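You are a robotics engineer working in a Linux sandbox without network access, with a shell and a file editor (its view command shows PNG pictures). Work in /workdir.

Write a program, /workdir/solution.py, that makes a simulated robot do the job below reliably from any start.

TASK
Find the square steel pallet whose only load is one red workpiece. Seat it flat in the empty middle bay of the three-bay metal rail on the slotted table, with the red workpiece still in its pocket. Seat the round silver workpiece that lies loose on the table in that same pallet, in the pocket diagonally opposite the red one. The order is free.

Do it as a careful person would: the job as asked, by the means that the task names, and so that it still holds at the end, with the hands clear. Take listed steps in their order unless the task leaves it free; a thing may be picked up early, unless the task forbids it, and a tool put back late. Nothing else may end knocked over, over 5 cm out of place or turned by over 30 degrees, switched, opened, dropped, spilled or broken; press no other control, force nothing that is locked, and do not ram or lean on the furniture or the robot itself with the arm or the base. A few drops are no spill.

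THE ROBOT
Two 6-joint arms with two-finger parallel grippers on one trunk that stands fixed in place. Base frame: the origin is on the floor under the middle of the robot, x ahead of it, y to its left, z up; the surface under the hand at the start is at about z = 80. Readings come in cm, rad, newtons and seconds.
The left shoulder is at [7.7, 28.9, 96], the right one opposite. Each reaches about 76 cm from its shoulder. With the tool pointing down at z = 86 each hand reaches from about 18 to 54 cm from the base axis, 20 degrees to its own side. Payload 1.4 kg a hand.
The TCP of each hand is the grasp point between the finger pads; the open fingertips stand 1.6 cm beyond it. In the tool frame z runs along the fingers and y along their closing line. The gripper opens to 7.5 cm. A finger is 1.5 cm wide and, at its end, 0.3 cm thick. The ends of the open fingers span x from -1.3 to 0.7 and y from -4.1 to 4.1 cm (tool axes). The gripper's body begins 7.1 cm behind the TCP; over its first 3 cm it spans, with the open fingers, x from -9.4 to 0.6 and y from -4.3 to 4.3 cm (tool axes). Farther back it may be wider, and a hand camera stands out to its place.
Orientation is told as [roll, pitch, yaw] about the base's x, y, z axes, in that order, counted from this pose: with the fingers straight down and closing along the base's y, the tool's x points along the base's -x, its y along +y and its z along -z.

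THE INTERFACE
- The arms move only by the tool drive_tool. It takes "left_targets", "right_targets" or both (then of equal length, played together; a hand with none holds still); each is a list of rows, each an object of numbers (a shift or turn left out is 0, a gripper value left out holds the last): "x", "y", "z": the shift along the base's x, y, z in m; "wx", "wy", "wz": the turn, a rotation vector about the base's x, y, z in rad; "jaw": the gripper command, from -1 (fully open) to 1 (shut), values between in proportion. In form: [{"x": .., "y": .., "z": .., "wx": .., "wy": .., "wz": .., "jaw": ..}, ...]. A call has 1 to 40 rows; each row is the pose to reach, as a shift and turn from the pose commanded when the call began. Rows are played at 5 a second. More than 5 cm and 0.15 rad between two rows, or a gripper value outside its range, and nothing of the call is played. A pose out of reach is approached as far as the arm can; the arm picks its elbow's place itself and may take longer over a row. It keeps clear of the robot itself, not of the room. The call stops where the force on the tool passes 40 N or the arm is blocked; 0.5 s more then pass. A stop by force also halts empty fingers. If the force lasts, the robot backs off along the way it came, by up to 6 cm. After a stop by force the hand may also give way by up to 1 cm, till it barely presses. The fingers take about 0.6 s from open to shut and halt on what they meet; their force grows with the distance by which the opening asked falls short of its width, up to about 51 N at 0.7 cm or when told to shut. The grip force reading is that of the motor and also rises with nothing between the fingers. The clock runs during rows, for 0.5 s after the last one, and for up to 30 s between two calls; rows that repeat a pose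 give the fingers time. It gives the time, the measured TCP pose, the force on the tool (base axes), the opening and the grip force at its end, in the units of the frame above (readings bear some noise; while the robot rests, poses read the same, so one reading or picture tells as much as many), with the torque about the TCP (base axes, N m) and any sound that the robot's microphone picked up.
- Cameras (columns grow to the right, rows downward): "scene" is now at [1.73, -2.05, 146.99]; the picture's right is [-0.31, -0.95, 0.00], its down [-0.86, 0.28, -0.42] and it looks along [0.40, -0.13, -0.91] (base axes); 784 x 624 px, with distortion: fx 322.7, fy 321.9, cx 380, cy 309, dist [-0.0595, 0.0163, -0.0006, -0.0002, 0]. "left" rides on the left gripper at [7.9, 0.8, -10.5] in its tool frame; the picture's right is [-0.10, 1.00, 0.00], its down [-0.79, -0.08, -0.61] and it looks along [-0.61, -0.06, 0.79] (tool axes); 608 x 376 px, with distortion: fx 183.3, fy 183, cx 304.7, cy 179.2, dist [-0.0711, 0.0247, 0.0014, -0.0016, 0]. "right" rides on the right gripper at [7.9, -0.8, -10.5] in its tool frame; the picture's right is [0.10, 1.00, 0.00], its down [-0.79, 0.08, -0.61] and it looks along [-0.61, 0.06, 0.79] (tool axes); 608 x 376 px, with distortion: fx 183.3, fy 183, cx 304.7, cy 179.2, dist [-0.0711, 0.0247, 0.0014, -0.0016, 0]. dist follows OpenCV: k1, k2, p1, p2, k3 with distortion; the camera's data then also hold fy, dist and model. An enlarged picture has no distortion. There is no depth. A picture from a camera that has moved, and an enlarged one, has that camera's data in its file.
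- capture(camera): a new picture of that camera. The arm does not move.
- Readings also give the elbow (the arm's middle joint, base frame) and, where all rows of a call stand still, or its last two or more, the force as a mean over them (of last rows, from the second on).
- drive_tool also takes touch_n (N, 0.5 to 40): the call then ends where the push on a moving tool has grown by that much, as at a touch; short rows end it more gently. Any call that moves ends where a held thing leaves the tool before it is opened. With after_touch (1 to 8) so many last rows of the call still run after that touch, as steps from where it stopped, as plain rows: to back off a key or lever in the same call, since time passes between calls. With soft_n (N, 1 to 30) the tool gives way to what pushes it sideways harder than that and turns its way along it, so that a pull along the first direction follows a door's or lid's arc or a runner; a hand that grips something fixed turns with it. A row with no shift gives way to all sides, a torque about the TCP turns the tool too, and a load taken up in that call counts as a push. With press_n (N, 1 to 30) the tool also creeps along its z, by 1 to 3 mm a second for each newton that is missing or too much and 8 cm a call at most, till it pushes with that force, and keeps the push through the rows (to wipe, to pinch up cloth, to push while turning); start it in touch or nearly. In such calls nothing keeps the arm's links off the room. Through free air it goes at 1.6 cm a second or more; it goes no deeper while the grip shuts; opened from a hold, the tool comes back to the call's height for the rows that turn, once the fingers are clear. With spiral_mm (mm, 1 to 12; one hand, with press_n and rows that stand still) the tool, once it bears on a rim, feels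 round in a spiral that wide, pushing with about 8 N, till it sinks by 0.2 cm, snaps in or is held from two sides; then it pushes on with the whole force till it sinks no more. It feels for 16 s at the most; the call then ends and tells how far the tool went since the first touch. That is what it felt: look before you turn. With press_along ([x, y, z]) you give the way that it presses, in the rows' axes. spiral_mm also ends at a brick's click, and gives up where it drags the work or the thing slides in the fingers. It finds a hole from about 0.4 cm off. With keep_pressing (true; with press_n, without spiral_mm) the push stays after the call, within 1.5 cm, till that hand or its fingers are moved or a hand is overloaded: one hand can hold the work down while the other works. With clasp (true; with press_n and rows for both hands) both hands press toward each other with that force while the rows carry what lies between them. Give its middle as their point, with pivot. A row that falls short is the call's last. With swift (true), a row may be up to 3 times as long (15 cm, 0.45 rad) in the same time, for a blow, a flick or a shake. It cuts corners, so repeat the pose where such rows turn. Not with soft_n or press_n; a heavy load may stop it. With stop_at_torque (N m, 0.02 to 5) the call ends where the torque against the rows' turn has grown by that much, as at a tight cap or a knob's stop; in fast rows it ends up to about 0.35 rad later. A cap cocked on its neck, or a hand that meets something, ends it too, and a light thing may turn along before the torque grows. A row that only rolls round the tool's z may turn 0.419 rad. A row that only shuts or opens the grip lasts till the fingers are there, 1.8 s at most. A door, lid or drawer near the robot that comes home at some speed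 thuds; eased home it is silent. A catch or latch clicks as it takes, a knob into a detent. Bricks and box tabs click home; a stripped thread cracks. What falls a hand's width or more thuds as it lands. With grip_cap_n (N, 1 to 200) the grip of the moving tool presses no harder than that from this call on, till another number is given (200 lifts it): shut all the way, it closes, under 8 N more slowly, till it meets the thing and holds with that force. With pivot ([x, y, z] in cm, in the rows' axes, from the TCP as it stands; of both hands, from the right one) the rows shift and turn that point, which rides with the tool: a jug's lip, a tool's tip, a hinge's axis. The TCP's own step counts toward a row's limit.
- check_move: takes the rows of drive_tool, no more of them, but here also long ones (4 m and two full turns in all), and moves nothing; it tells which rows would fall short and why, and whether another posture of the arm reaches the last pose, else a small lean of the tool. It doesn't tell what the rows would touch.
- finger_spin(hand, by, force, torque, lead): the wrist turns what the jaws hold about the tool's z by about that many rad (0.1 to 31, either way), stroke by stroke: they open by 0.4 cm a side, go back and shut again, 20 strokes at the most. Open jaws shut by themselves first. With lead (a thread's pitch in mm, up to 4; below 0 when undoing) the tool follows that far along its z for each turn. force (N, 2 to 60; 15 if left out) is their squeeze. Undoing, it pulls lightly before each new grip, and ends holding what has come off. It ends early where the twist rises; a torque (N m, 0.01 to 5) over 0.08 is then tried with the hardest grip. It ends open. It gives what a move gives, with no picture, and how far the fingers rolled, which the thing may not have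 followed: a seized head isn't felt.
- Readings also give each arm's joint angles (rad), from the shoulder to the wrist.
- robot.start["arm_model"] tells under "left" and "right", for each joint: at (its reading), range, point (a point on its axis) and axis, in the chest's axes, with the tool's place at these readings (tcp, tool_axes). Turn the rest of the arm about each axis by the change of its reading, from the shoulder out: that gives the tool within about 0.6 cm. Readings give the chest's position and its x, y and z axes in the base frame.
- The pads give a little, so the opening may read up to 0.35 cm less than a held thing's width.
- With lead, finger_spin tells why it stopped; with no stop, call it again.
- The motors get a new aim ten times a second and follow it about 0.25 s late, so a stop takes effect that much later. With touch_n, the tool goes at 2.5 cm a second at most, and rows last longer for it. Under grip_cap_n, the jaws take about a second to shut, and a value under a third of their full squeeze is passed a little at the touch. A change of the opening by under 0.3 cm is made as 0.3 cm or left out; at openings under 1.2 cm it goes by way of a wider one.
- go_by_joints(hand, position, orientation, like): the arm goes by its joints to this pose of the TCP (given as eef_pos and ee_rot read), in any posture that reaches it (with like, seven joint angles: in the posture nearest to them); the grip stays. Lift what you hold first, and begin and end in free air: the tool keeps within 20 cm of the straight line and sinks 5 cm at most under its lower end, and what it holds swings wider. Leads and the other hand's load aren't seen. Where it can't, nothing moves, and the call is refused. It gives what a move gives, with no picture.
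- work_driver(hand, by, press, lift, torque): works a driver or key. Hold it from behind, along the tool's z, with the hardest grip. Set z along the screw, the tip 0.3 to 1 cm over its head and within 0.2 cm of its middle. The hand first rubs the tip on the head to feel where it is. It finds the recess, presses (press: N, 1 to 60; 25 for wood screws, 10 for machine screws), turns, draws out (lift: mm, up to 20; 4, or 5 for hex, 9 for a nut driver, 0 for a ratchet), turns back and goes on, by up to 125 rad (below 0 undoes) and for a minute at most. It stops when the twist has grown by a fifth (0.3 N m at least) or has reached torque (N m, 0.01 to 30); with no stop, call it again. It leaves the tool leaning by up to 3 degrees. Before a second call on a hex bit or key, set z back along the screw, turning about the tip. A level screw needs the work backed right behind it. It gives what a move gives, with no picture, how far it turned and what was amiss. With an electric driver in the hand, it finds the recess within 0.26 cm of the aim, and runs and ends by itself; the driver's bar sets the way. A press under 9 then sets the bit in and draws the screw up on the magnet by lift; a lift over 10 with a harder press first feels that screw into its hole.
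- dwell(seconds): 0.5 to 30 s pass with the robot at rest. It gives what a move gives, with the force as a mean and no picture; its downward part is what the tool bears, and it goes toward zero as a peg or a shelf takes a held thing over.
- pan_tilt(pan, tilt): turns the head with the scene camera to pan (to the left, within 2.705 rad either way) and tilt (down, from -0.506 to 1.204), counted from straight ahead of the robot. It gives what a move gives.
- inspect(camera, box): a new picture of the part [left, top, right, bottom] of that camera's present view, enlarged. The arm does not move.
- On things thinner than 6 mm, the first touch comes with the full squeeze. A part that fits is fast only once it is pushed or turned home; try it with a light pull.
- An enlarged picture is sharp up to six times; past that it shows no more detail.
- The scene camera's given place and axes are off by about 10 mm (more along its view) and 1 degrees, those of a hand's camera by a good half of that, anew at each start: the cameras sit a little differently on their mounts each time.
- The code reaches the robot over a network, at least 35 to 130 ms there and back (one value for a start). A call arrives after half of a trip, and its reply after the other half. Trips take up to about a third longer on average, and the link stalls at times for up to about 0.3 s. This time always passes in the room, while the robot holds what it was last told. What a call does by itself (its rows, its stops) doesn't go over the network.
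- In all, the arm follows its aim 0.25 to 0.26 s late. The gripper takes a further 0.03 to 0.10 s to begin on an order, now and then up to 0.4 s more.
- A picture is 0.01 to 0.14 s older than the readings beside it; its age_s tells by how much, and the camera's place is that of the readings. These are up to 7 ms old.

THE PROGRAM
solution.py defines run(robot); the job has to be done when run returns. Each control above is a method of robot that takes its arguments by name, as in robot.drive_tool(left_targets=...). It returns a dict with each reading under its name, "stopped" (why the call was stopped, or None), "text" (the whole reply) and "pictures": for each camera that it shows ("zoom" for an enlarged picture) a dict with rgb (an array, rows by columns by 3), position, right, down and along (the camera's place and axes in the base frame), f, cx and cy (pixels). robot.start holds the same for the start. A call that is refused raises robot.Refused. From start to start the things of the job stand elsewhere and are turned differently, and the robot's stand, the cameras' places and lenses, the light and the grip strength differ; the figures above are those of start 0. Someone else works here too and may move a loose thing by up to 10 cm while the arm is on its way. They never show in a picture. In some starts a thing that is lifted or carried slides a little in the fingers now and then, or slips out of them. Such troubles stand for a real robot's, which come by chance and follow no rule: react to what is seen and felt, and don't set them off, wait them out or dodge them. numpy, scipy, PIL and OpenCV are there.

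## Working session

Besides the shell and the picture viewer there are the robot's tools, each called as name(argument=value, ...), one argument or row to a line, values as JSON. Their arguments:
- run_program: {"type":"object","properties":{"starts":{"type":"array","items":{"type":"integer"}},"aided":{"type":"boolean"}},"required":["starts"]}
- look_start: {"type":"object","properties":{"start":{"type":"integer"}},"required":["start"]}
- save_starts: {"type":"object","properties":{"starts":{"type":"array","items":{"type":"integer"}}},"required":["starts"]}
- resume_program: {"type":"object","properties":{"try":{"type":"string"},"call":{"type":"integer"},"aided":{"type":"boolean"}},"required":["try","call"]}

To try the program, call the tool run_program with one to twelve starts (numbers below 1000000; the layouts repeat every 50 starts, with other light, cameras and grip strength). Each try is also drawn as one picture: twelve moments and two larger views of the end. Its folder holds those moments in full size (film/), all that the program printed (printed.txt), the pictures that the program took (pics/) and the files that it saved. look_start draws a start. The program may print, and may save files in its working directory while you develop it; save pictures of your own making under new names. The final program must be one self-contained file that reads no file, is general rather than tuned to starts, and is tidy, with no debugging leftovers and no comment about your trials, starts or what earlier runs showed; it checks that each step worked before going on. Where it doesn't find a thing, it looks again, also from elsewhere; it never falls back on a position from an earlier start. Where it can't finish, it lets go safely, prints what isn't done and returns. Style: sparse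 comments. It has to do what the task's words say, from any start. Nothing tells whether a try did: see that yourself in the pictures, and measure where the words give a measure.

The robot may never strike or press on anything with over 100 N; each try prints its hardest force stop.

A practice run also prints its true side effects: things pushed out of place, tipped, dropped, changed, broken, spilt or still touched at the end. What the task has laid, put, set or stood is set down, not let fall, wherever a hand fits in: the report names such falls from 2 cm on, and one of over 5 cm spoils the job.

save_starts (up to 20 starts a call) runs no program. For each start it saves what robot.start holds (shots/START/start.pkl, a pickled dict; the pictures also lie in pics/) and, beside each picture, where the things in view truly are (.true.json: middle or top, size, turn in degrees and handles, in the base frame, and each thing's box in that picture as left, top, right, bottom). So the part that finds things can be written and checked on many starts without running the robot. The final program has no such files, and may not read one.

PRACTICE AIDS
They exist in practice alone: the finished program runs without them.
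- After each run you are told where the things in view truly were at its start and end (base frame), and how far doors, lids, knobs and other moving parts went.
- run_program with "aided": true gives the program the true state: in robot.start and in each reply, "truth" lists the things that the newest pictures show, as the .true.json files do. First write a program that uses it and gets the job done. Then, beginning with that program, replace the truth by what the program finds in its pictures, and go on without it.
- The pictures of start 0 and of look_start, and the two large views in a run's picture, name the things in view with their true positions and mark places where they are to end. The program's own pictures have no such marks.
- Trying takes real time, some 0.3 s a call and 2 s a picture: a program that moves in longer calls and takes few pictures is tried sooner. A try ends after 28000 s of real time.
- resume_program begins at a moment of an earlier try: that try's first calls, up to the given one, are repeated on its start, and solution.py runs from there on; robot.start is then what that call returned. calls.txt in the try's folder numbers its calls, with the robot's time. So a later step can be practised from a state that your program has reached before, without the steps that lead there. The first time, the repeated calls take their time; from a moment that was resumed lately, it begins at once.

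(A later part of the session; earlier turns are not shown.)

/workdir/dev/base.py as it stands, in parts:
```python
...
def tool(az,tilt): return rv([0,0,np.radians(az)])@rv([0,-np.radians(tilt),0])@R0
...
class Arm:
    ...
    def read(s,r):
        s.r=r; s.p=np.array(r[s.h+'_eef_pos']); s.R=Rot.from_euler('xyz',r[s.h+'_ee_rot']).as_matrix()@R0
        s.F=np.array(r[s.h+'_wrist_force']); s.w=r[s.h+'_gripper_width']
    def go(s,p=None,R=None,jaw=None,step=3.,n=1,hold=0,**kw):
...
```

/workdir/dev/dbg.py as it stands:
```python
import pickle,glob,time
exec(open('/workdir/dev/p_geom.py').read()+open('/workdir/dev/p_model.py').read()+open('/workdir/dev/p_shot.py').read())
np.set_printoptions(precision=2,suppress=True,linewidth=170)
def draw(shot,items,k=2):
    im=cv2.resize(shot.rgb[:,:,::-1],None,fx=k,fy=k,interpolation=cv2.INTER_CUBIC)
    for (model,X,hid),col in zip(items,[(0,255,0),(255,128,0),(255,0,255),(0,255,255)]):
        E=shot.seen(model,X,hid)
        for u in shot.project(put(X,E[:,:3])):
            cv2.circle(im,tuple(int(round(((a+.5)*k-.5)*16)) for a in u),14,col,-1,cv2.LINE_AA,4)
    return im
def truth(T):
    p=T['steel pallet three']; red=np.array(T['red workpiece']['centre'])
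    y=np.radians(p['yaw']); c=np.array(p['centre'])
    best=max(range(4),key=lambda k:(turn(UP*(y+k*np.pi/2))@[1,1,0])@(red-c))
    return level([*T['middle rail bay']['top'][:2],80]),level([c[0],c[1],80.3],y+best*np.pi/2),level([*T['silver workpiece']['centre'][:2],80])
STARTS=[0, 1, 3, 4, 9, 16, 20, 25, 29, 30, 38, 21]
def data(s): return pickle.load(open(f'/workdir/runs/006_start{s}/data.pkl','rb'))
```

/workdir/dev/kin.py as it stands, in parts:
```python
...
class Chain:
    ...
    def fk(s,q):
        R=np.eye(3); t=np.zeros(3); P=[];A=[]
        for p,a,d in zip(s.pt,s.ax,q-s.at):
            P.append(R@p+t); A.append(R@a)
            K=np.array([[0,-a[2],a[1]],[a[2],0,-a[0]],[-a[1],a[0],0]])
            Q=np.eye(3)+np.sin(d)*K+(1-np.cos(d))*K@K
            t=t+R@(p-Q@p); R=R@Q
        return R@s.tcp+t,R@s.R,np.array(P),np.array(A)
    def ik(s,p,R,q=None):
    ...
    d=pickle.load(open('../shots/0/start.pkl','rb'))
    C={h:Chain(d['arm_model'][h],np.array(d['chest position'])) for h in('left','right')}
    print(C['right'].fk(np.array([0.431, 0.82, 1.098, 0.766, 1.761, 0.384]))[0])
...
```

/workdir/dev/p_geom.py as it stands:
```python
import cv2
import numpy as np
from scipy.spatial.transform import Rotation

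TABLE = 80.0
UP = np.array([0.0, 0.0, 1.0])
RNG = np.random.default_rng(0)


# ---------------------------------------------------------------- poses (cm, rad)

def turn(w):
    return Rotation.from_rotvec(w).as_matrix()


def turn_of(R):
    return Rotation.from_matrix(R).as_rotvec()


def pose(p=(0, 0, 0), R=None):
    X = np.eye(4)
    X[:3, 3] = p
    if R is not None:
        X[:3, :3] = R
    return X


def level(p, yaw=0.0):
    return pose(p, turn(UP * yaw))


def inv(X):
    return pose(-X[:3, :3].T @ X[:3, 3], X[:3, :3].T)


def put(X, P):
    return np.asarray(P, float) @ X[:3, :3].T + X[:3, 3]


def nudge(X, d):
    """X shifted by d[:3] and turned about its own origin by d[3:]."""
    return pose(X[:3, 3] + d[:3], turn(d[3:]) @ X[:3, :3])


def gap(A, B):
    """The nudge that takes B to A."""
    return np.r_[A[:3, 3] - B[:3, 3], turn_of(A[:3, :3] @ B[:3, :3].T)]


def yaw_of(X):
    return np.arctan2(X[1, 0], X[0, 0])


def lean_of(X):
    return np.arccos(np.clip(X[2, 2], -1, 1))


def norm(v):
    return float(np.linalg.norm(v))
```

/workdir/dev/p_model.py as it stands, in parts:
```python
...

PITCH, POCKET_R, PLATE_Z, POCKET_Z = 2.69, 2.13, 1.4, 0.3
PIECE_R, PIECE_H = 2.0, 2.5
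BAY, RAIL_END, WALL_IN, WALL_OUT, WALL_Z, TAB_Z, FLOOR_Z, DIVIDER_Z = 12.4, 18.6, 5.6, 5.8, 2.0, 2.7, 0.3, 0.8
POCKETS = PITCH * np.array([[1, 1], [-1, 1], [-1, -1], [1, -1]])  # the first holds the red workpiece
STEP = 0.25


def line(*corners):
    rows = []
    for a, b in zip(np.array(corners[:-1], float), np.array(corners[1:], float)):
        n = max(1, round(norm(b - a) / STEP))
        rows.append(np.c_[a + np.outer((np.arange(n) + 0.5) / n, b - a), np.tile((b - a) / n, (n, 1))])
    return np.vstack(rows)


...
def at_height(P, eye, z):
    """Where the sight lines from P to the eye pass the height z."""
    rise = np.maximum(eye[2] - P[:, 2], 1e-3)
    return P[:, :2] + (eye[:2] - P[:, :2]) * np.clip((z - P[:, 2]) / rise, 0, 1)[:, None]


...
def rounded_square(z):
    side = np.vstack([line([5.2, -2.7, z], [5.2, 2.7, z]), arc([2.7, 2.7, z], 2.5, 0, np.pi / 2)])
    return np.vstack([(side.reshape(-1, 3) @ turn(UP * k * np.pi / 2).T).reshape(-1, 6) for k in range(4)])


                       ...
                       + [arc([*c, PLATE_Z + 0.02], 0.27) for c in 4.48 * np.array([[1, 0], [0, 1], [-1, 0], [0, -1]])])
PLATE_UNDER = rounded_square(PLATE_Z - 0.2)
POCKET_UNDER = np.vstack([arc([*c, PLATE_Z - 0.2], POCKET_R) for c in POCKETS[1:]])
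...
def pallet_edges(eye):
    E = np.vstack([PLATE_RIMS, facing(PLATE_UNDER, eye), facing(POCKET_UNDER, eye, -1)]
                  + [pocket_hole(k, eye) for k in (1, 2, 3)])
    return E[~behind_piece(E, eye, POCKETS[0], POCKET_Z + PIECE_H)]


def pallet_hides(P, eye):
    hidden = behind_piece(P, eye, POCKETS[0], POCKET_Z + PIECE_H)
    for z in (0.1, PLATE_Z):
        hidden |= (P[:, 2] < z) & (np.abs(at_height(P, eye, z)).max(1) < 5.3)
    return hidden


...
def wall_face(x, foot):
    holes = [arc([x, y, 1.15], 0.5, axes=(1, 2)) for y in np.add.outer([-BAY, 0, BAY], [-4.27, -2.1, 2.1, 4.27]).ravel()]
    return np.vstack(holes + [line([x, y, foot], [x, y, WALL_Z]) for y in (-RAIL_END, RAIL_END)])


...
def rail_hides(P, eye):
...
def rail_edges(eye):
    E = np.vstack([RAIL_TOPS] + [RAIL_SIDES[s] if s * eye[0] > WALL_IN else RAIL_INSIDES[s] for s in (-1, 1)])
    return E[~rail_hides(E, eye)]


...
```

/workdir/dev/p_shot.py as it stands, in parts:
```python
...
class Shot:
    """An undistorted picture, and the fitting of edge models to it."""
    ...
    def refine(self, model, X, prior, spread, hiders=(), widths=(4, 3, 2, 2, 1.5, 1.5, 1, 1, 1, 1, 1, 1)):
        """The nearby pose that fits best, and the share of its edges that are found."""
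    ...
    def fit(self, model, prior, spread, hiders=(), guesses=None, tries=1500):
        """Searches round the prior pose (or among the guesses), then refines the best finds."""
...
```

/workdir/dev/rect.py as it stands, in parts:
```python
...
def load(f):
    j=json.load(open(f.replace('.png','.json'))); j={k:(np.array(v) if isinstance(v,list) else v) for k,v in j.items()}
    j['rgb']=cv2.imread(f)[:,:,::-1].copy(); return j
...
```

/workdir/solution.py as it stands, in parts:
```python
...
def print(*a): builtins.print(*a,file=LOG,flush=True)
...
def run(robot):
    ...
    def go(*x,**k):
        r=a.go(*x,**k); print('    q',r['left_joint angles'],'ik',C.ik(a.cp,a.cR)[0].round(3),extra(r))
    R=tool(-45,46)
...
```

View /workdir/pics/m1.png

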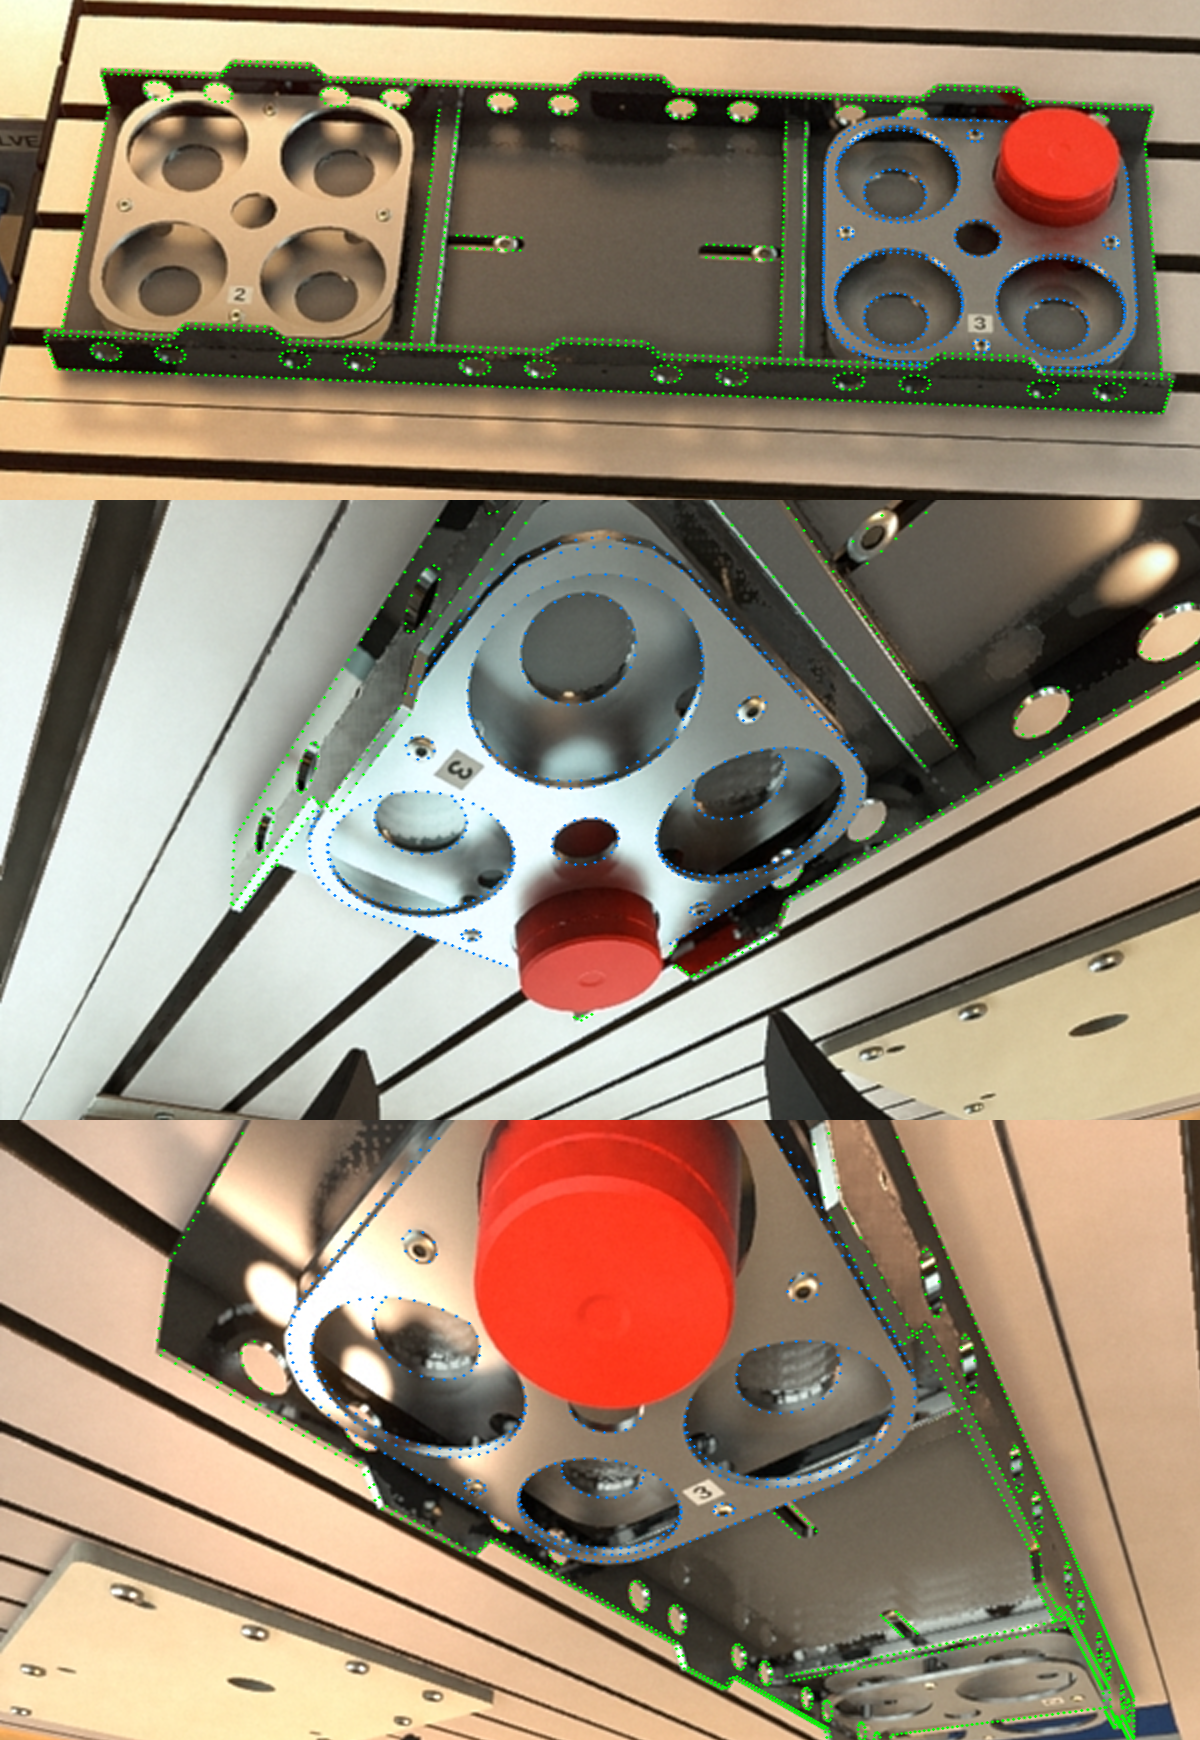

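```bash
cd /workdir/dev; cat > t2.py <<'E'
exec(open('dbg.py').read())
import re
src=open('p_model.py').read()
def both(rel):
    def m(eye):
        A=rail_edges(eye); e2=put(inv(rel),eye); A=A[~pallet_hides(put(inv(rel),A[:,:3]),e2)]
        two=level([0,12.4,.3]); P=put(inv(two),A[:,:3]); e3=put(inv(two),eye)
        hid=np.zeros(len(A),bool)
        for z in (.1,1.4): hid|=(P[:,2]<z)&(np.abs(at_height(P,e3,z)).max(1)<5.3)
        A=A[~hid]
        B=pallet_edges(e2); B=np.c_[put(rel,B[:,:3]),B[:,3:]@rel[:3,:3].T]
        return np.vstack([A,B[~rail_hides(B,eye)]])
    return m
items=[]
for s in STARTS:
    d=data(s); rail,pal,sil=truth(d['T'])
    if s in (1,16,20,30): continue
    m=both(inv(rail)@pal)
    for i,e in enumerate(d['D']):
        if e['tag'] in('rail','pal','bay'):
            sh=Shot(e['pic']); c=pal if e['tag']=='pal' else rail
            X,h=sh.fit(m,rail,[1.2,1.2,1,.04,.04,.04],tries=20000); sh._distances=None
            if h>.45: items.append([sh,m,X])
            else: print('skip',s,i,h)
print(len(items))
P={'PITCH':2.69,'POCKET_R':2.13,'PLATE_Z':1.4,'POCKET_Z':.3,'RAIL_END':18.6,'WALL_IN':5.6,'WALL_OUT':5.8,'WALL_Z':2.0,'TAB_Z':2.7,'FLOOR_Z':.3,'DIVIDER_Z':.8}
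L={'0.78':.78,'1.08':1.08,'4.48':4.48,'0.27)':.27,'1.15':1.15,'4.27':4.27,'2.1,':2.1,'6.55':6.55,'5.85':5.85,'1.9':1.9,'0.28':.28,'PLATE_Z - 0.2':.2,'0.5, axes':.5,'5.2':5.2}
def build():
    t=src.replace('STEP = 0.25','STEP = 0.25\n'+'\n'.join(f'{k}={v}' for k,v in P.items())+'\nPOCKETS = PITCH * np.array([[1, 1], [-1, 1], [-1, -1], [1, -1]])')
    a,b=t.split('def line(',1)
    for k,v in L.items(): b=b.replace(k,re.sub(r'[\d.]+',f'({v:.4f})',k,1) if k[0].isdigit() else f'PLATE_Z - ({v:.4f})')
    b=b.replace('2.7, z], 2.5','2.7, z], %f'%(L['5.2']-2.7))
    exec(a+'def line('+b,globals())
def score(upd=False):
    build(); t=0
    for it in items:
        X,h=it[0].refine(it[1],it[2],it[2],np.ones(6),widths=(1,1,1) if not upd else (1.5,1.5,1,1,1,1))
        if upd: it[2]=X
        t+=h
    return t/len(items)
for rnd in range(3):
    print('score',score(True),flush=True)
    for D in (P,L):
        for k in D:
            v=D[k]; ds=np.array([-.1,-.04,0,.04,.1]) if rnd==0 else np.array([-.03,0,.03]); sc=[]
            for dv in ds: D[k]=v+dv; sc.append(score())
            i=int(np.argmax(sc))
            if 0<i<len(ds)-1:
                c=np.polyfit(ds[i-1:i+2],sc[i-1:i+2],2); D[k]=round(v-c[1]/2/c[0],3)
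            else: D[k]=round(v+ds[i],3)
    print(P,L,flush=True)
E
time python3 t2.py 2>&1 | sed 's/np.float64//g'
```

```text
/workdir/dev/t2.py:31: DeprecationWarning: 'count' is passed as positional argument
  for k,v in L.items(): b=b.replace(k,re.sub(r'[\d.]+',f'({v:.4f})',k,1) if k[0].isdigit() else f'PLATE_Z - ({v:.4f})')
skip 4 8 0.4486563952054079
55
score 0.5308974924097949
{'PITCH': (2.715), 'POCKET_R': (2.12), 'PLATE_Z': (1.336), 'POCKET_Z': (0.2), 'RAIL_END': (18.553), 'WALL_IN': (5.7), 'WALL_OUT': (5.736), 'WALL_Z': (1.992), 'TAB_Z': (2.683), 'FLOOR_Z': (0.279), 'DIVIDER_Z': (0.799)} {'0.78': (0.727), '1.08': (1.067), '4.48': (4.455), '0.27)': (0.231), '1.15': (1.15), '4.27': (4.293), '2.1,': (2.096), '6.55': (6.605), '5.85': (5.827), '1.9': (1.938), '0.28': (0.282), 'PLATE_Z - 0.2': (0.182), '0.5, axes': (0.504), '5.2': (5.235)}
score 0.6306662303320487
{'PITCH': (2.685), 'POCKET_R': (2.114), 'PLATE_Z': (1.344), 'POCKET_Z': (0.199), 'RAIL_END': (18.583), 'WALL_IN': (5.73), 'WALL_OUT': (5.743), 'WALL_Z': (1.997), 'TAB_Z': (2.691), 'FLOOR_Z': (0.288), 'DIVIDER_Z': (0.829)} {'0.78': (0.727), '1.08': (1.072), '4.48': (4.455), '0.27)': (0.238), '1.15': (1.144), '4.27': (4.296), '2.1,': (2.091), '6.55': (6.6), '5.85': (5.827), '1.9': (1.968), '0.28': (0.282), 'PLATE_Z - 0.2': (0.17), '0.5, axes': (0.504), '5.2': (5.205)}
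score 0.6475109972923184
{'PITCH': (2.694), 'POCKET_R': (2.113), 'PLATE_Z': (1.345), 'POCKET_Z': (0.205), 'RAIL_END': (18.58), 'WALL_IN': (5.735), 'WALL_OUT': (5.747), 'WALL_Z': (2.0), 'TAB_Z': (2.695), 'FLOOR_Z': (0.289), 'DIVIDER_Z': (0.842)} {'0.78': (0.728), '1.08': (1.072), '4.48': (4.458), '0.27)': (0.247), '1.15': (1.147), '4.27': (4.295), '2.1,': (2.091), '6.55': (6.601), '5.85': (5.83), '1.9': (1.969), '0.28': (0.282), 'PLATE_Z - 0.2': (0.171), '0.5, axes': (0.503), '5.2': (5.216)}
real	2m38.530s
user	2m37.623s
sys	0m0.680s
```

```bash
cd /workdir/dev; python3 - <<'E'
t=open('p_model.py').read()
for a,b in [('2.69, 2.13, 1.4, 0.3','2.7, 2.12, 1.35, 0.22'),('12.4, 18.6, 5.6, 5.8, 2.0, 2.7, 0.3, 0.8','12.4, 18.58, 5.6, 5.75, 2.0, 2.7, 0.3, 0.85'),('0.78','0.73'),('1.08','1.07'),('4.48','4.46'),('0.27)','0.25)'),('4.27','4.3'),('6.55','6.6'),('5.85','5.83'),('1.9','1.97'),('PLATE_Z - 0.2','PLATE_Z - 0.18')]:
    t=t.replace(a,b)
open('p_model.py','w').write(t)
E
cat > t3.py <<'E'
exec(open('dbg.py').read())
import re
from rect import load
R0=np.diag([-1.,1,-1])
def tcp(r,h): return pose(r[h+'_eef_pos'],Rotation.from_euler('xyz',r[h+'_ee_rot']).as_matrix()@R0)
Q=dict(xa=-.5,xb=.7,sl=.84,t0=.3,t1=.2,xo=.5,zo=1.5,y0=0.,y1=0.,xs=.7)
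def fingers(w):
    rows=[]
    for s in(-1,1):
        y=s*(w/2+Q['y0'])
        rows.append(line([Q['xb']-.15,y,1.6],[Q['xa']+.1,y,1.6]))
        rows.append(line([Q['xa']-.1*Q['sl'],y,1.5],[Q['xa']-2.2*Q['sl'],y+s*Q['y1'],-.6]))
        rows.append(line([Q['xo'],y+s*Q['t0'],1.4],[Q['xo'],y+s*(Q['t0']+2.2*Q['t1']),-.8]))
        rows.append(line([Q['xb'],y+s*.03,Q['zo']],[Q['xb'],y+s*.25,Q['zo']])) 
    E=np.vstack(rows); 
    return lambda eye:E
STEP=.08
items=[]
for s in STARTS:
    d=data(s)
    for e in d['D'][:2]:
        sh=Shot(e['pic']); H=tcp(e['r'],e['hand']); w=e['r'][e['hand']+'_gripper_width']
        sh.cam=inv(H)@sh.cam
        items.append([sh,w,None])
sp=np.array([.4,.4,.4,.008,.008,.008])
def sc(full=False):
    t=0
    for it in items:
        if full: X,h=it[0].fit(fingers(it[1]),np.eye(4),sp,tries=6000); it[2]=X
        else: X,h=it[0].refine(fingers(it[1]),it[2],np.eye(4),sp,widths=(2,1.5,1,1,1,1))
        t+=h
    return t/len(items)
for rnd in range(4):
    print(sc(True)); G=np.array([gap(it[2],np.eye(4)) for it in items]); G[:,3:]*=57.3; print(G.mean(0),G.std(0),G[::2].mean(0),G[1::2].mean(0))
    for k in ('xa','sl','t0','t1','zo','y1'):
        v=Q[k]; ds=np.array([-.08,-.03,0,.03,.08])/(1+rnd)*(.4 if k=='t1' else 1); r=[]
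        for dv in ds: Q[k]=v+dv; r.append(sc())
        Q[k]=round(float(v+ds[np.argmax(r)]),3)
    print(Q)
ims=[draw(it[0],[(fingers(it[1]),it[2],[])],3) for it in items[:3]]
cv2.imwrite('../pics/m1.png',np.vstack([np.hstack([i[330:800,150:650],i[230:700,1330:1824,][:,:494]]) for i in ims[:1]]+[np.hstack([i[200:700,100:600],i[200:700,1300:1794]]) for i in ims[1:2]]))
E
python3 t3.py
```

```text
0.7068789829956739
[ 0.14  0.08 -0.16  0.07  0.44 -0.11] [0.43 0.23 0.51 0.31 0.15 0.25] [ 0.02  0.12 -0.25 -0.04  0.47 -0.23] [ 0.26  0.03 -0.08  0.19  0.4   0.01]
{'xa': -0.58, 'xb': 0.7, 'sl': 0.81, 't0': 0.33, 't1': 0.188, 'xo': 0.5, 'zo': 1.42, 'y0': 0.0, 'y1': 0.0, 'xs': 0.7}
0.755211916808531
[ 0.13  0.08 -0.2   0.08  0.16 -0.08] [0.43 0.23 0.5  0.29 0.15 0.24] [ 0.01  0.12 -0.29 -0.01  0.22 -0.17] [ 0.25  0.03 -0.12  0.18  0.1   0.01]
{'xa': -0.595, 'xb': 0.7, 'sl': 0.81, 't0': 0.345, 't1': 0.182, 'xo': 0.5, 'zo': 1.38, 'y0': 0.0, 'y1': 0.0, 'xs': 0.7}
0.7682074907080904
[ 0.12  0.08 -0.21  0.08  0.06 -0.1 ] [0.43 0.23 0.51 0.29 0.15 0.29] [ 0.    0.12 -0.3  -0.04  0.1  -0.22] [ 0.25  0.03 -0.13  0.2   0.01  0.02]
{'xa': -0.595, 'xb': 0.7, 'sl': 0.81, 't0': 0.345, 't1': 0.182, 'xo': 0.5, 'zo': 1.37, 'y0': 0.0, 'y1': 0.0, 'xs': 0.7}
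0.7682026711974549
[ 0.12  0.08 -0.21  0.08  0.07 -0.1 ] [0.43 0.23 0.51 0.29 0.16 0.29] [ 0.    0.12 -0.3  -0.04  0.11 -0.22] [ 0.25  0.03 -0.13  0.2   0.02  0.02]
{'xa': -0.595, 'xb': 0.7, 'sl': 0.81, 't0': 0.337, 't1': 0.182, 'xo': 0.5, 'zo': 1.35, 'y0': 0.0, 'y1': 0.0, 'xs': 0.7}
```

View /workdir/pics/m1.png

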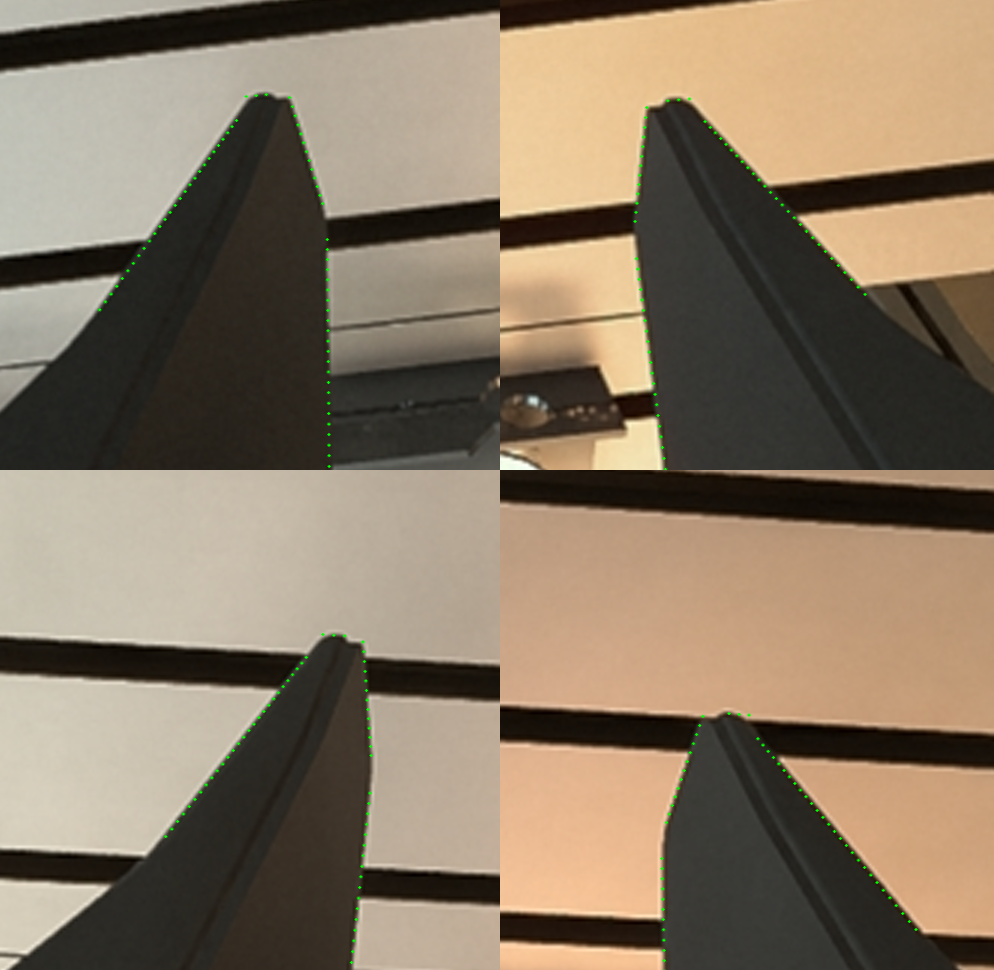

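```bash
cd /workdir/dev; cat >> p_model.py <<'E'
def finger_edges(width):
    rows = []
    for s in (-1, 1):
        y = s * (width / 2 + FINGER_GAP)
        rows += [line([0.55, y, 1.6], [-0.5, y, 1.6], step=0.08), line([-0.68, y, 1.5], [-2.38, y, -0.6], step=0.08),
                 line([0.5, y + s * 0.34, 1.4], [0.5, y + s * 0.74, -0.8], step=0.08),
                 line([0.7, y + s * 0.05, 1.37], [0.7, y + s * 0.27, 1.37], step=0.04)]
    return lambda eye: np.vstack(rows)


E
sed -i 's/^def line(\*corners):/def line(*corners, step=STEP):/; s/round(norm(b - a) \/ STEP)/round(norm(b - a) \/ step)/; s/^STEP = 0.25/FINGER_GAP = 0.0\nSTEP = 0.25/' p_model.py
cat >> dbg.py <<'E'
R0=np.diag([-1.,1,-1])
def tcp(r,h): return pose(r[h+'_eef_pos'],Rotation.from_euler('xyz',r[h+'_ee_rot']).as_matrix()@R0)
def deg(g): return np.r_[g[:3],np.degrees(g[3:])]
def both(rel):
    def m(eye):
        A=rail_edges(eye); e2=put(inv(rel),eye); A=A[~pallet_hides(put(inv(rel),A[:,:3]),e2)]
        B=pallet_edges(e2); B=np.c_[put(rel,B[:,:3]),B[:,3:]@rel[:3,:3].T]
        return np.vstack([A,B[~rail_hides(B,eye)]])
    return m
E
cat > t4.py <<'E'
exec(open('dbg.py').read())
from rect import load
from kin import Chain
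sp=np.array([.5,.4,.5,.008,.008,.008])
e=data(0)['D'][1]; sh=Shot(e['pic']); M=inv(tcp(e['r'],'right'))@sh.cam
for FINGER_GAP in (0,.04):
  for f,w in (('016',0),('018',3.81),('020',7.5)):
    s2=Shot(load(f'../runs/005_start0/pics/{f}_zoom.png')); s2.cam=M
    X,h=s2.fit(finger_edges(w),np.eye(4),sp,tries=6000); print(FINGER_GAP,w,deg(gap(X,np.eye(4))),h)
FINGER_GAP=0
out={}
for s in STARTS:
    d=data(s); rail,pal,sil=truth(d['T']); mount={}
    for e in d['D'][:2]:
        sh=Shot(e['pic']); sh.cam=inv(tcp(e['r'],e['hand']))@sh.cam
        X,h=sh.fit(finger_edges(7.5),np.eye(4),sp,tries=6000); mount[e['hand']]=inv(X)@sh.cam
    m=both(inv(rail)@pal); out[s]=[]
    for e in d['D']:
        if e['tag'] in('pal','bay'):
            h=e['hand']; H=tcp(e['r'],h); sh=Shot(e['pic']); sh.cam=H@mount[h]
            C=level(H[:3,3]-[0,0,3]); mm=lambda eye:(lambda E:np.c_[put(inv(C)@rail,E[:,:3]),E[:,3:]])(m(put(inv(rail)@C,eye)))
            X,hit=sh.fit(mm,C,[1,1,1,.05,.05,.05],tries=20000)
            Ht=C@inv(X)@H
            q=np.delete(e['r'][h+'_joint angles'],2); ch=Chain(d['start']['arm_model'][h],np.array(d['start']['chest position']))
            x,R,P,A=ch.fk(q); J=np.vstack([np.cross(A,x-P).T,A.T]); g=gap(Ht,H); W=np.diag([1,1,1,20,20,20.])
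            dq=np.linalg.solve((W@J).T@(W@J)+4*np.eye(6),(W@J).T@W@g)
            out[s].append((q,g,hit))
            if s in(0,4,20,25,29): print(s,h[0],e['tag'],'%.2f'%hit,H[:3,3],deg(g),'dq',np.degrees(dq))
    G=np.array([deg(g) for q,g,hit in out[s]]); print(' ',s,'mean',G.mean(0),'std',G.std(0),'minhit %.2f'%min(o[2] for o in out[s]))
E
python3 t4.py
```

```text
0 0 [-0.2   0.75 -0.35 -0.3  -0.36 -3.74] 0.4067101755122195
0 3.81 [ 0.71  0.52 -0.99  0.85 -0.29  0.06] 0.7158031145614477
0 7.5 [ 0.72  0.49 -1.02  0.43  0.14 -0.65] 0.825559866501639
0.04 0 [-0.1   0.72 -0.73  0.12 -0.26 -2.13] 0.29822891346758507
0.04 3.81 [ 0.58  0.55 -0.73  0.84 -0.29  0.24] 0.7174926436762784
0.04 7.5 [ 0.65  0.5  -0.89  0.37  0.19 -0.67] 0.8256797150214747
0 l pal 0.59 [52.68 -8.47 92.87] [-0.36  0.46 -0.51  2.7  -0.93  2.13] dq [ 0.88 -0.7   1.88  0.12  3.88  0.84]
0 l pal 0.59 [52.69 -8.56 89.41] [-0.01  0.25 -0.62  3.14 -0.51  2.16] dq [ 0.84  1.44 -1.94  1.84  3.94  0.86]
0 l pal 0.54 [52.47 -8.42 86.43] [ 0.01  0.25 -0.58  3.26 -0.66  2.09] dq [ 0.87  1.46 -2.06  1.93  4.05  0.78]
0 l bay 0.55 [52.61  4.02 87.  ] [ 0.04  0.2  -0.5   2.87  0.31  1.85] dq [ 0.77  1.16 -1.55  1.76  3.42  0.86]
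0 l bay 0.60 [52.57  4.06 89.93] [ 0.02  0.2  -0.47  2.98  0.27  1.89] dq [ 0.84  1.11 -1.53  1.78  3.58  0.88]
0 l pal 0.59 [52.71 -8.42 90.46] [ 0.16  0.33 -0.52  2.96 -0.51  2.21] dq [ 0.64  1.51 -2.25  1.95  3.76  0.73]
  0 mean [-0.02  0.28 -0.53  2.99 -0.34  2.06] std [0.16 0.09 0.05 0.18 0.47 0.14] minhit 0.54
  1 mean [-0.28  0.81  0.59 -1.26 -3.72 -2.55] std [0.04 0.05 0.04 0.5  0.12 0.1 ] minhit 0.48
  3 mean [-0.65  1.12 -1.17  1.98  4.32 -1.27] std [1.05 0.48 0.14 0.9  1.69 0.07] minhit 0.21
4 l pal 0.60 [64.27 -3.31 92.66] [-0.17  0.13 -0.35  0.32  0.62  0.34] dq [ 0.02 -0.12  0.58  0.24  0.27  0.22]
4 l pal 0.57 [64.05 -3.22 87.67] [-0.21  0.13 -0.46  0.35  0.78  0.21] dq [0.01 0.1  0.34 0.36 0.13 0.18]
4 l pal 0.54 [64.05 -3.22 85.74] [-0.21  0.15 -0.4   0.52  1.13  0.06] dq [-0.04  0.49 -0.72  1.38 -0.01  0.07]
4 l bay 0.49 [64.26  9.2  85.94] [-0.19  0.18 -0.3  -0.05  0.85  0.28] dq [-0.16  0.09  0.16  0.44 -0.09  0.3 ]
4 l bay 0.52 [64.21  9.23 88.75] [-0.2   0.17 -0.3   0.1   0.8   0.29] dq [-0.11  0.04  0.21  0.46  0.06  0.22]
4 l pal 0.57 [64.51 -3.25 89.74] [-0.08  0.32 -0.34  0.36  0.58  0.42] dq [-0.16 -0.12  0.56  0.23  0.23  0.11]
  4 mean [-0.18  0.18 -0.36  0.27  0.79  0.27] std [0.05 0.07 0.06 0.19 0.18 0.11] minhit 0.49
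  9 mean [ 0.13  0.54 -0.62  1.97  0.06 -2.18] std [0.1  0.08 0.1  0.25 0.14 0.12] minhit 0.56
  16 mean [-0.18 -0.01 -0.07 -0.39  0.01 -1.35] std [0.07 0.06 0.05 0.11 0.05 0.05] minhit 0.46
20 r pal 0.51 [54.6   1.09 92.5 ] [-0.53  0.21  0.45  1.57 -1.03 -0.74] dq [ 0.39 -2.36  3.86 -3.26  0.16  1.38]
20 r pal 0.50 [54.83  1.19 90.04] [-0.56  0.22  0.41  1.51 -1.1  -0.71] dq [ 0.43 -2.32  3.95 -3.41  0.23  1.32]
20 r pal 0.48 [54.74  1.04 87.76] [-0.55  0.2   0.38  1.68 -1.17 -0.63] dq [ 0.36 -2.29  4.14 -3.77  0.05  1.3 ]
20 r bay 0.51 [54.65 13.03 87.92] [-0.43  0.07  0.19  1.92 -0.89 -0.58] dq [ 0.2  -3.45  7.   -5.01 -0.07  1.13]
20 r bay 0.52 [54.54 12.85 90.33] [-0.5   0.07  0.15  1.86 -0.93 -0.52] dq [ 0.25 -3.91  7.77 -4.94 -0.05  1.06]
20 r pal 0.47 [53.94  0.49 87.29] [-0.48  0.11  0.32  1.54 -1.1  -0.87] dq [ 0.28 -2.22  4.02 -3.6   0.16  1.36]
  20 mean [-0.51  0.15  0.32  1.68 -1.04 -0.68] std [0.05 0.06 0.11 0.16 0.1  0.12] minhit 0.47
25 l pal 0.64 [52.8   1.44 92.14] [-0.32 -0.2   0.07 -1.5  -0.06  3.17] dq [ 0.1  -0.84  1.42 -0.95  0.07  3.44]
25 l pal 0.62 [53.05  1.41 90.42] [-0.46 -0.1   0.13 -1.78 -0.16  3.02] dq [ 0.05 -2.87  5.24 -3.36 -0.06  3.35]
25 l pal 0.58 [53.09  1.43 88.41] [-0.43 -0.09  0.13 -1.78 -0.06  3.  ] dq [ 0.   -2.5   4.54 -3.03 -0.14  3.32]
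25 l bay 0.55 [52.95 13.8  86.76] [-0.36  0.04  0.22 -1.81 -0.02  3.04] dq [-0.4  -1.7   2.63 -1.95 -0.67  3.09]
25 l bay 0.59 [52.89 13.77 89.65] [-0.32  0.1   0.17 -1.88 -0.09  3.  ] dq [-0.49 -1.81  2.91 -2.17 -0.76  2.98]
25 l pal 0.62 [53.22  1.22 90.46] [-0.33  0.08  0.12 -1.85  0.04  3.07] dq [-0.24 -2.76  5.09 -3.16 -0.31  3.2 ]
  25 mean [-0.37 -0.03  0.14 -1.77 -0.06  3.05] std [0.05 0.11 0.05 0.12 0.06 0.06] minhit 0.55
29 l pal 0.62 [58.51 -3.54 93.49] [-0.14  0.03 -0.07  1.08 -0.91 -1.33] dq [ 0.26 -0.41  0.81 -0.16  0.37 -1.74]
29 l pal 0.57 [58.23 -3.37 88.74] [-0.13  0.01 -0.2   1.22 -0.81 -1.31] dq [ 0.32 -0.29  0.86 -0.33  0.52 -1.7 ]
29 l pal 0.57 [58.2  -3.29 86.7 ] [-0.17 -0.05 -0.17  1.31 -0.81 -1.39] dq [ 0.4  -0.18  0.58 -0.13  0.58 -1.74]
29 l bay 0.53 [58.3   9.13 86.48] [-0.12  0.06 -0.06  1.09 -0.7  -1.48] dq [ 0.19 -0.26  0.49 -0.02  0.27 -1.83]
29 l bay 0.57 [58.2   9.18 89.51] [-0.1   0.06 -0.09  1.1  -0.67 -1.55] dq [ 0.17 -0.17  0.38  0.06  0.2  -1.91]
29 l pal 0.58 [58.5  -3.41 90.2 ] [-0.01  0.19 -0.09  1.19 -0.95 -1.17] dq [ 0.1  -0.42  0.91 -0.34  0.46 -1.8 ]
  29 mean [-0.11  0.05 -0.11  1.16 -0.81 -1.37] std [0.05 0.07 0.05 0.08 0.1  0.12] minhit 0.53
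  30 mean [-0.97  0.22  0.38  1.83 -1.28 -1.74] std [1.06 0.55 1.74 1.35 2.18 0.31] minhit 0.38
  38 mean [-0.1   0.35 -0.26 -0.22 -0.41 -2.09] std [0.08 0.08 0.1  0.19 0.1  0.06] minhit 0.53
  21 mean [ 0.28  0.47 -0.51  3.02 -0.73 -5.28] std [0.17 0.12 0.12 0.26 0.18 0.08] minhit 0.54
```

```bash
cd /workdir; cat dev/base.py > solution.py; sed -n '/^class Chain/,/^def tool/p' dev/kin.py | sed '$d' >> solution.py; cat >> solution.py <<'E'
import builtins
LOG=open('log.txt','w')
def print(*a): builtins.print(*a,file=LOG,flush=True)
def run(robot):
    s=robot.start
    a=Arm(robot,'left'); C=Chain(s['arm_model']['left'],np.array(s['chest position']))
    Arm(robot,'right').go([27,-33,102])
    a.go([52,-2,90],tool(-45,36))
    q0=C.ik(a.cp,a.cR)[0]; out=[]
    amp=np.array([1,1.5,2,1.5,1,1])*.004
    seq=list(range(1,9))+list(range(7,-9,-1))+list(range(-7,9))+[8,8]+[4,0,-4,-8,0,8,-8,8,0,-8]
    for k in seq:
        q=q0+k*amp*[1,1,-1,1,1,1]; p,R,_,_=C.fk(q)
        r=a.go(p,R,n=2)
        out.append((q,np.delete(r['left_joint angles'],2),a.p,a.F))
    pickle.dump(out,open('o.pkl','wb'))
E
```

```text
(no output)
```

run_program(
  starts=[0,29],
  aided=true,
)

```text
start 0: the program ran to its end; ended at 56 s after 54 calls; force stops 0; side effects: none; picture: runs/008_start0/film.png
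truly, at the start (base frame, cm): steel pallet three middle [55.0, -9.0, 81.0], turned -90.0 degrees; middle rail bay top [55.0, 3.4, 80.3], turned -90.0 degrees; silver workpiece middle [28.9, -5.9, 81.2], turned -20.0 degrees; front left pocket of pallet three top [52.3, -6.3, 80.6], turned -90.0 degrees; steel pallet two middle [55.0, 15.8, 81.0], turned -90.0 degrees; red workpiece middle [57.7, -11.7, 81.8], turned -90.0 degrees
truly, at the end (base frame, cm): steel pallet three middle [55.0, -9.0, 81.0], turned -90.0 degrees; middle rail bay top [55.0, 3.4, 80.3], turned -90.0 degrees; silver workpiece middle [28.9, -5.9, 81.2], turned -20.0 degrees; front left pocket of pallet three top [52.3, -6.3, 80.6], turned -90.0 degrees; red workpiece middle [57.7, -11.7, 81.8], turned -90.0 degrees; steel pallet two middle [55.0, 15.8, 81.0], turned -90.0 degrees; near arm right jaw middle [45.0, -56.9, 81.8], slid to -0.0 (shut -0.4, open 1.7); near arm wrist middle [48.7, -58.7, 86.6], turned to 2.0 degrees (shut -60.0, open 70.0); near arm left jaw middle [45.0, -60.5, 81.8], slid to -0.0 (shut -0.4, open 1.7); near arm forearm middle [55.8, -58.7, 95.0], turned to 48.0 degrees (shut -30.0, open 60.0); red air valve middle [41.5, -61.9, 75.1], turned to 0.0 degrees (shut 0.0, open 90.0); near arm upper link middle [61.5, -59.7, 95.7], turned to 0.0 degrees (shut -12.0, open 40.0)
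truly, parts that move: near arm right jaw slides from -4 (shut) to 17 (open) mm: -0 at the start, -0 to -0 on the way, -0 at the end; near arm wrist turns from -60 (shut) to 70 (open) degrees: 2 at the start, 2 to 2 on the way, 2 at the end; near arm left jaw slides from -4 (shut) to 17 (open) mm: -0 at the start, -0 to -0 on the way, -0 at the end; near arm forearm turns from -30 (shut) to 60 (open) degrees: 48 at the start, 48 to 48 on the way, 48 at the end; red air valve turns from 0 (shut) to 90 (open) degrees: 0 at the start, 0 to 0 on the way, 0 at the end; near arm upper link turns from -12 (shut) to 40 (open) degrees: 0 at the start, 0 to 0 on the way, 0 at the end

start 29: the program ran to its end; ended at 55 s after 54 calls; force stops 0; side effects: none; picture: runs/008_start29/film.png
truly, at the start (base frame, cm): steel pallet three middle [60.0, -4.0, 81.0], turned -90.0 degrees; middle rail bay top [60.0, 8.4, 80.3], turned -90.0 degrees; silver workpiece middle [48.4, 11.8, 81.2], turned 108.0 degrees; front left pocket of pallet three top [57.3, -1.3, 80.6], turned -90.0 degrees; near arm right jaw middle [50.0, -51.9, 81.8], slid to -0.0 (shut -0.4, open 1.7); near arm wrist middle [53.8, -53.7, 86.6], turned to 2.0 degrees (shut -60.0, open 70.0); near arm left jaw middle [50.0, -55.5, 81.8], slid to -0.0 (shut -0.4, open 1.7); red air valve middle [46.5, -56.8, 75.1], turned to 0.0 degrees (shut 0.0, open 90.0); near arm forearm middle [60.8, -53.7, 95.0], turned to 48.0 degrees (shut -30.0, open 60.0); steel pallet two middle [60.0, 20.8, 81.0], turned -90.0 degrees; near arm upper link middle [66.5, -54.7, 95.7], turned to 0.0 degrees (shut -12.0, open 40.0); near arm turret middle [67.6, -53.3, 87.1], turned to 0.0 degrees (shut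 -110.0, open 12.0); red workpiece middle [62.7, -6.7, 81.8], turned -90.0 degrees
truly, at the end (base frame, cm): steel pallet three middle [60.0, -4.0, 81.0], turned -90.0 degrees; middle rail bay top [60.0, 8.4, 80.3], turned -90.0 degrees; silver workpiece middle [48.4, 11.8, 81.2], turned 108.0 degrees; front left pocket of pallet three top [57.3, -1.3, 80.6], turned -90.0 degrees; steel pallet two middle [60.0, 20.8, 81.0], turned -90.0 degrees; near arm right jaw middle [50.0, -51.9, 81.8], slid to -0.0 (shut -0.4, open 1.7); near arm wrist middle [53.8, -53.7, 86.6], turned to 2.0 degrees (shut -60.0, open 70.0); near arm left jaw middle [50.0, -55.5, 81.8], slid to -0.0 (shut -0.4, open 1.7); near arm forearm middle [60.8, -53.7, 95.0], turned to 48.0 degrees (shut -30.0, open 60.0); red air valve middle [46.5, -56.8, 75.1], turned to 0.0 degrees (shut 0.0, open 90.0)
truly, parts that move: near arm right jaw slides from -4 (shut) to 17 (open) mm: -0 at the start, -0 to -0 on the way, -0 at the end; near arm wrist turns from -60 (shut) to 70 (open) degrees: 2 at the start, 2 to 2 on the way, 2 at the end; near arm left jaw slides from -4 (shut) to 17 (open) mm: -0 at the start, -0 to -0 on the way, -0 at the end; red air valve turns from 0 (shut) to 90 (open) degrees: 0 at the start, 0 to 0 on the way, 0 at the end; near arm forearm turns from -30 (shut) to 60 (open) degrees: 48 at the start, 48 to 48 on the way, 48 at the end; near arm upper link turns from -12 (shut) to 40 (open) degrees: 0 at the start, 0 to 0 on the way, 0 at the end; near arm turret turns from -110 (shut) to 12 (open) degrees: 0 at the start, 0 to 0 on the way, 0 at the end
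```

```bash
cd /workdir; python3 - <<'E'
import pickle,numpy as np,cv2
im=np.full((700,1500,3),255,np.uint8)
for r,s in enumerate((0,29)):
    o=pickle.load(open(f'runs/008_start{s}/o.pkl','rb'))
    c=np.array([x[0] for x in o]); q=np.array([x[1] for x in o])
    for j in range(6):
        m=c[:,j].mean(); k=1800 if j in(1,2,3) else 2800
        ox,oy=125+250*j,175+350*r
        cv2.line(im,(ox-120,oy+120),(ox+120,oy-120),(200,200,200))
        pts=np.c_[ox+(c[:,j]-m)*k,oy-(q[:,j]-m)*k].astype(np.int32)
        cv2.polylines(im,[pts[:42]],False,(255,0,0))
        for p in pts[:42]: cv2.circle(im,tuple(map(int,p)),2,(255,0,0),-1)
        for p in pts[42:]: cv2.circle(im,tuple(map(int,p)),3,(0,0,255),1)
        e=q[:,j]-c[:,j]; cv2.putText(im,'J%d %.3f %.3f'%(j+1,e.min(),e.max()),(ox-110,oy-150),0,.5,(0,0,0))
cv2.imwrite('pics/m1.png',im)
E
```

```text
(no output)
```

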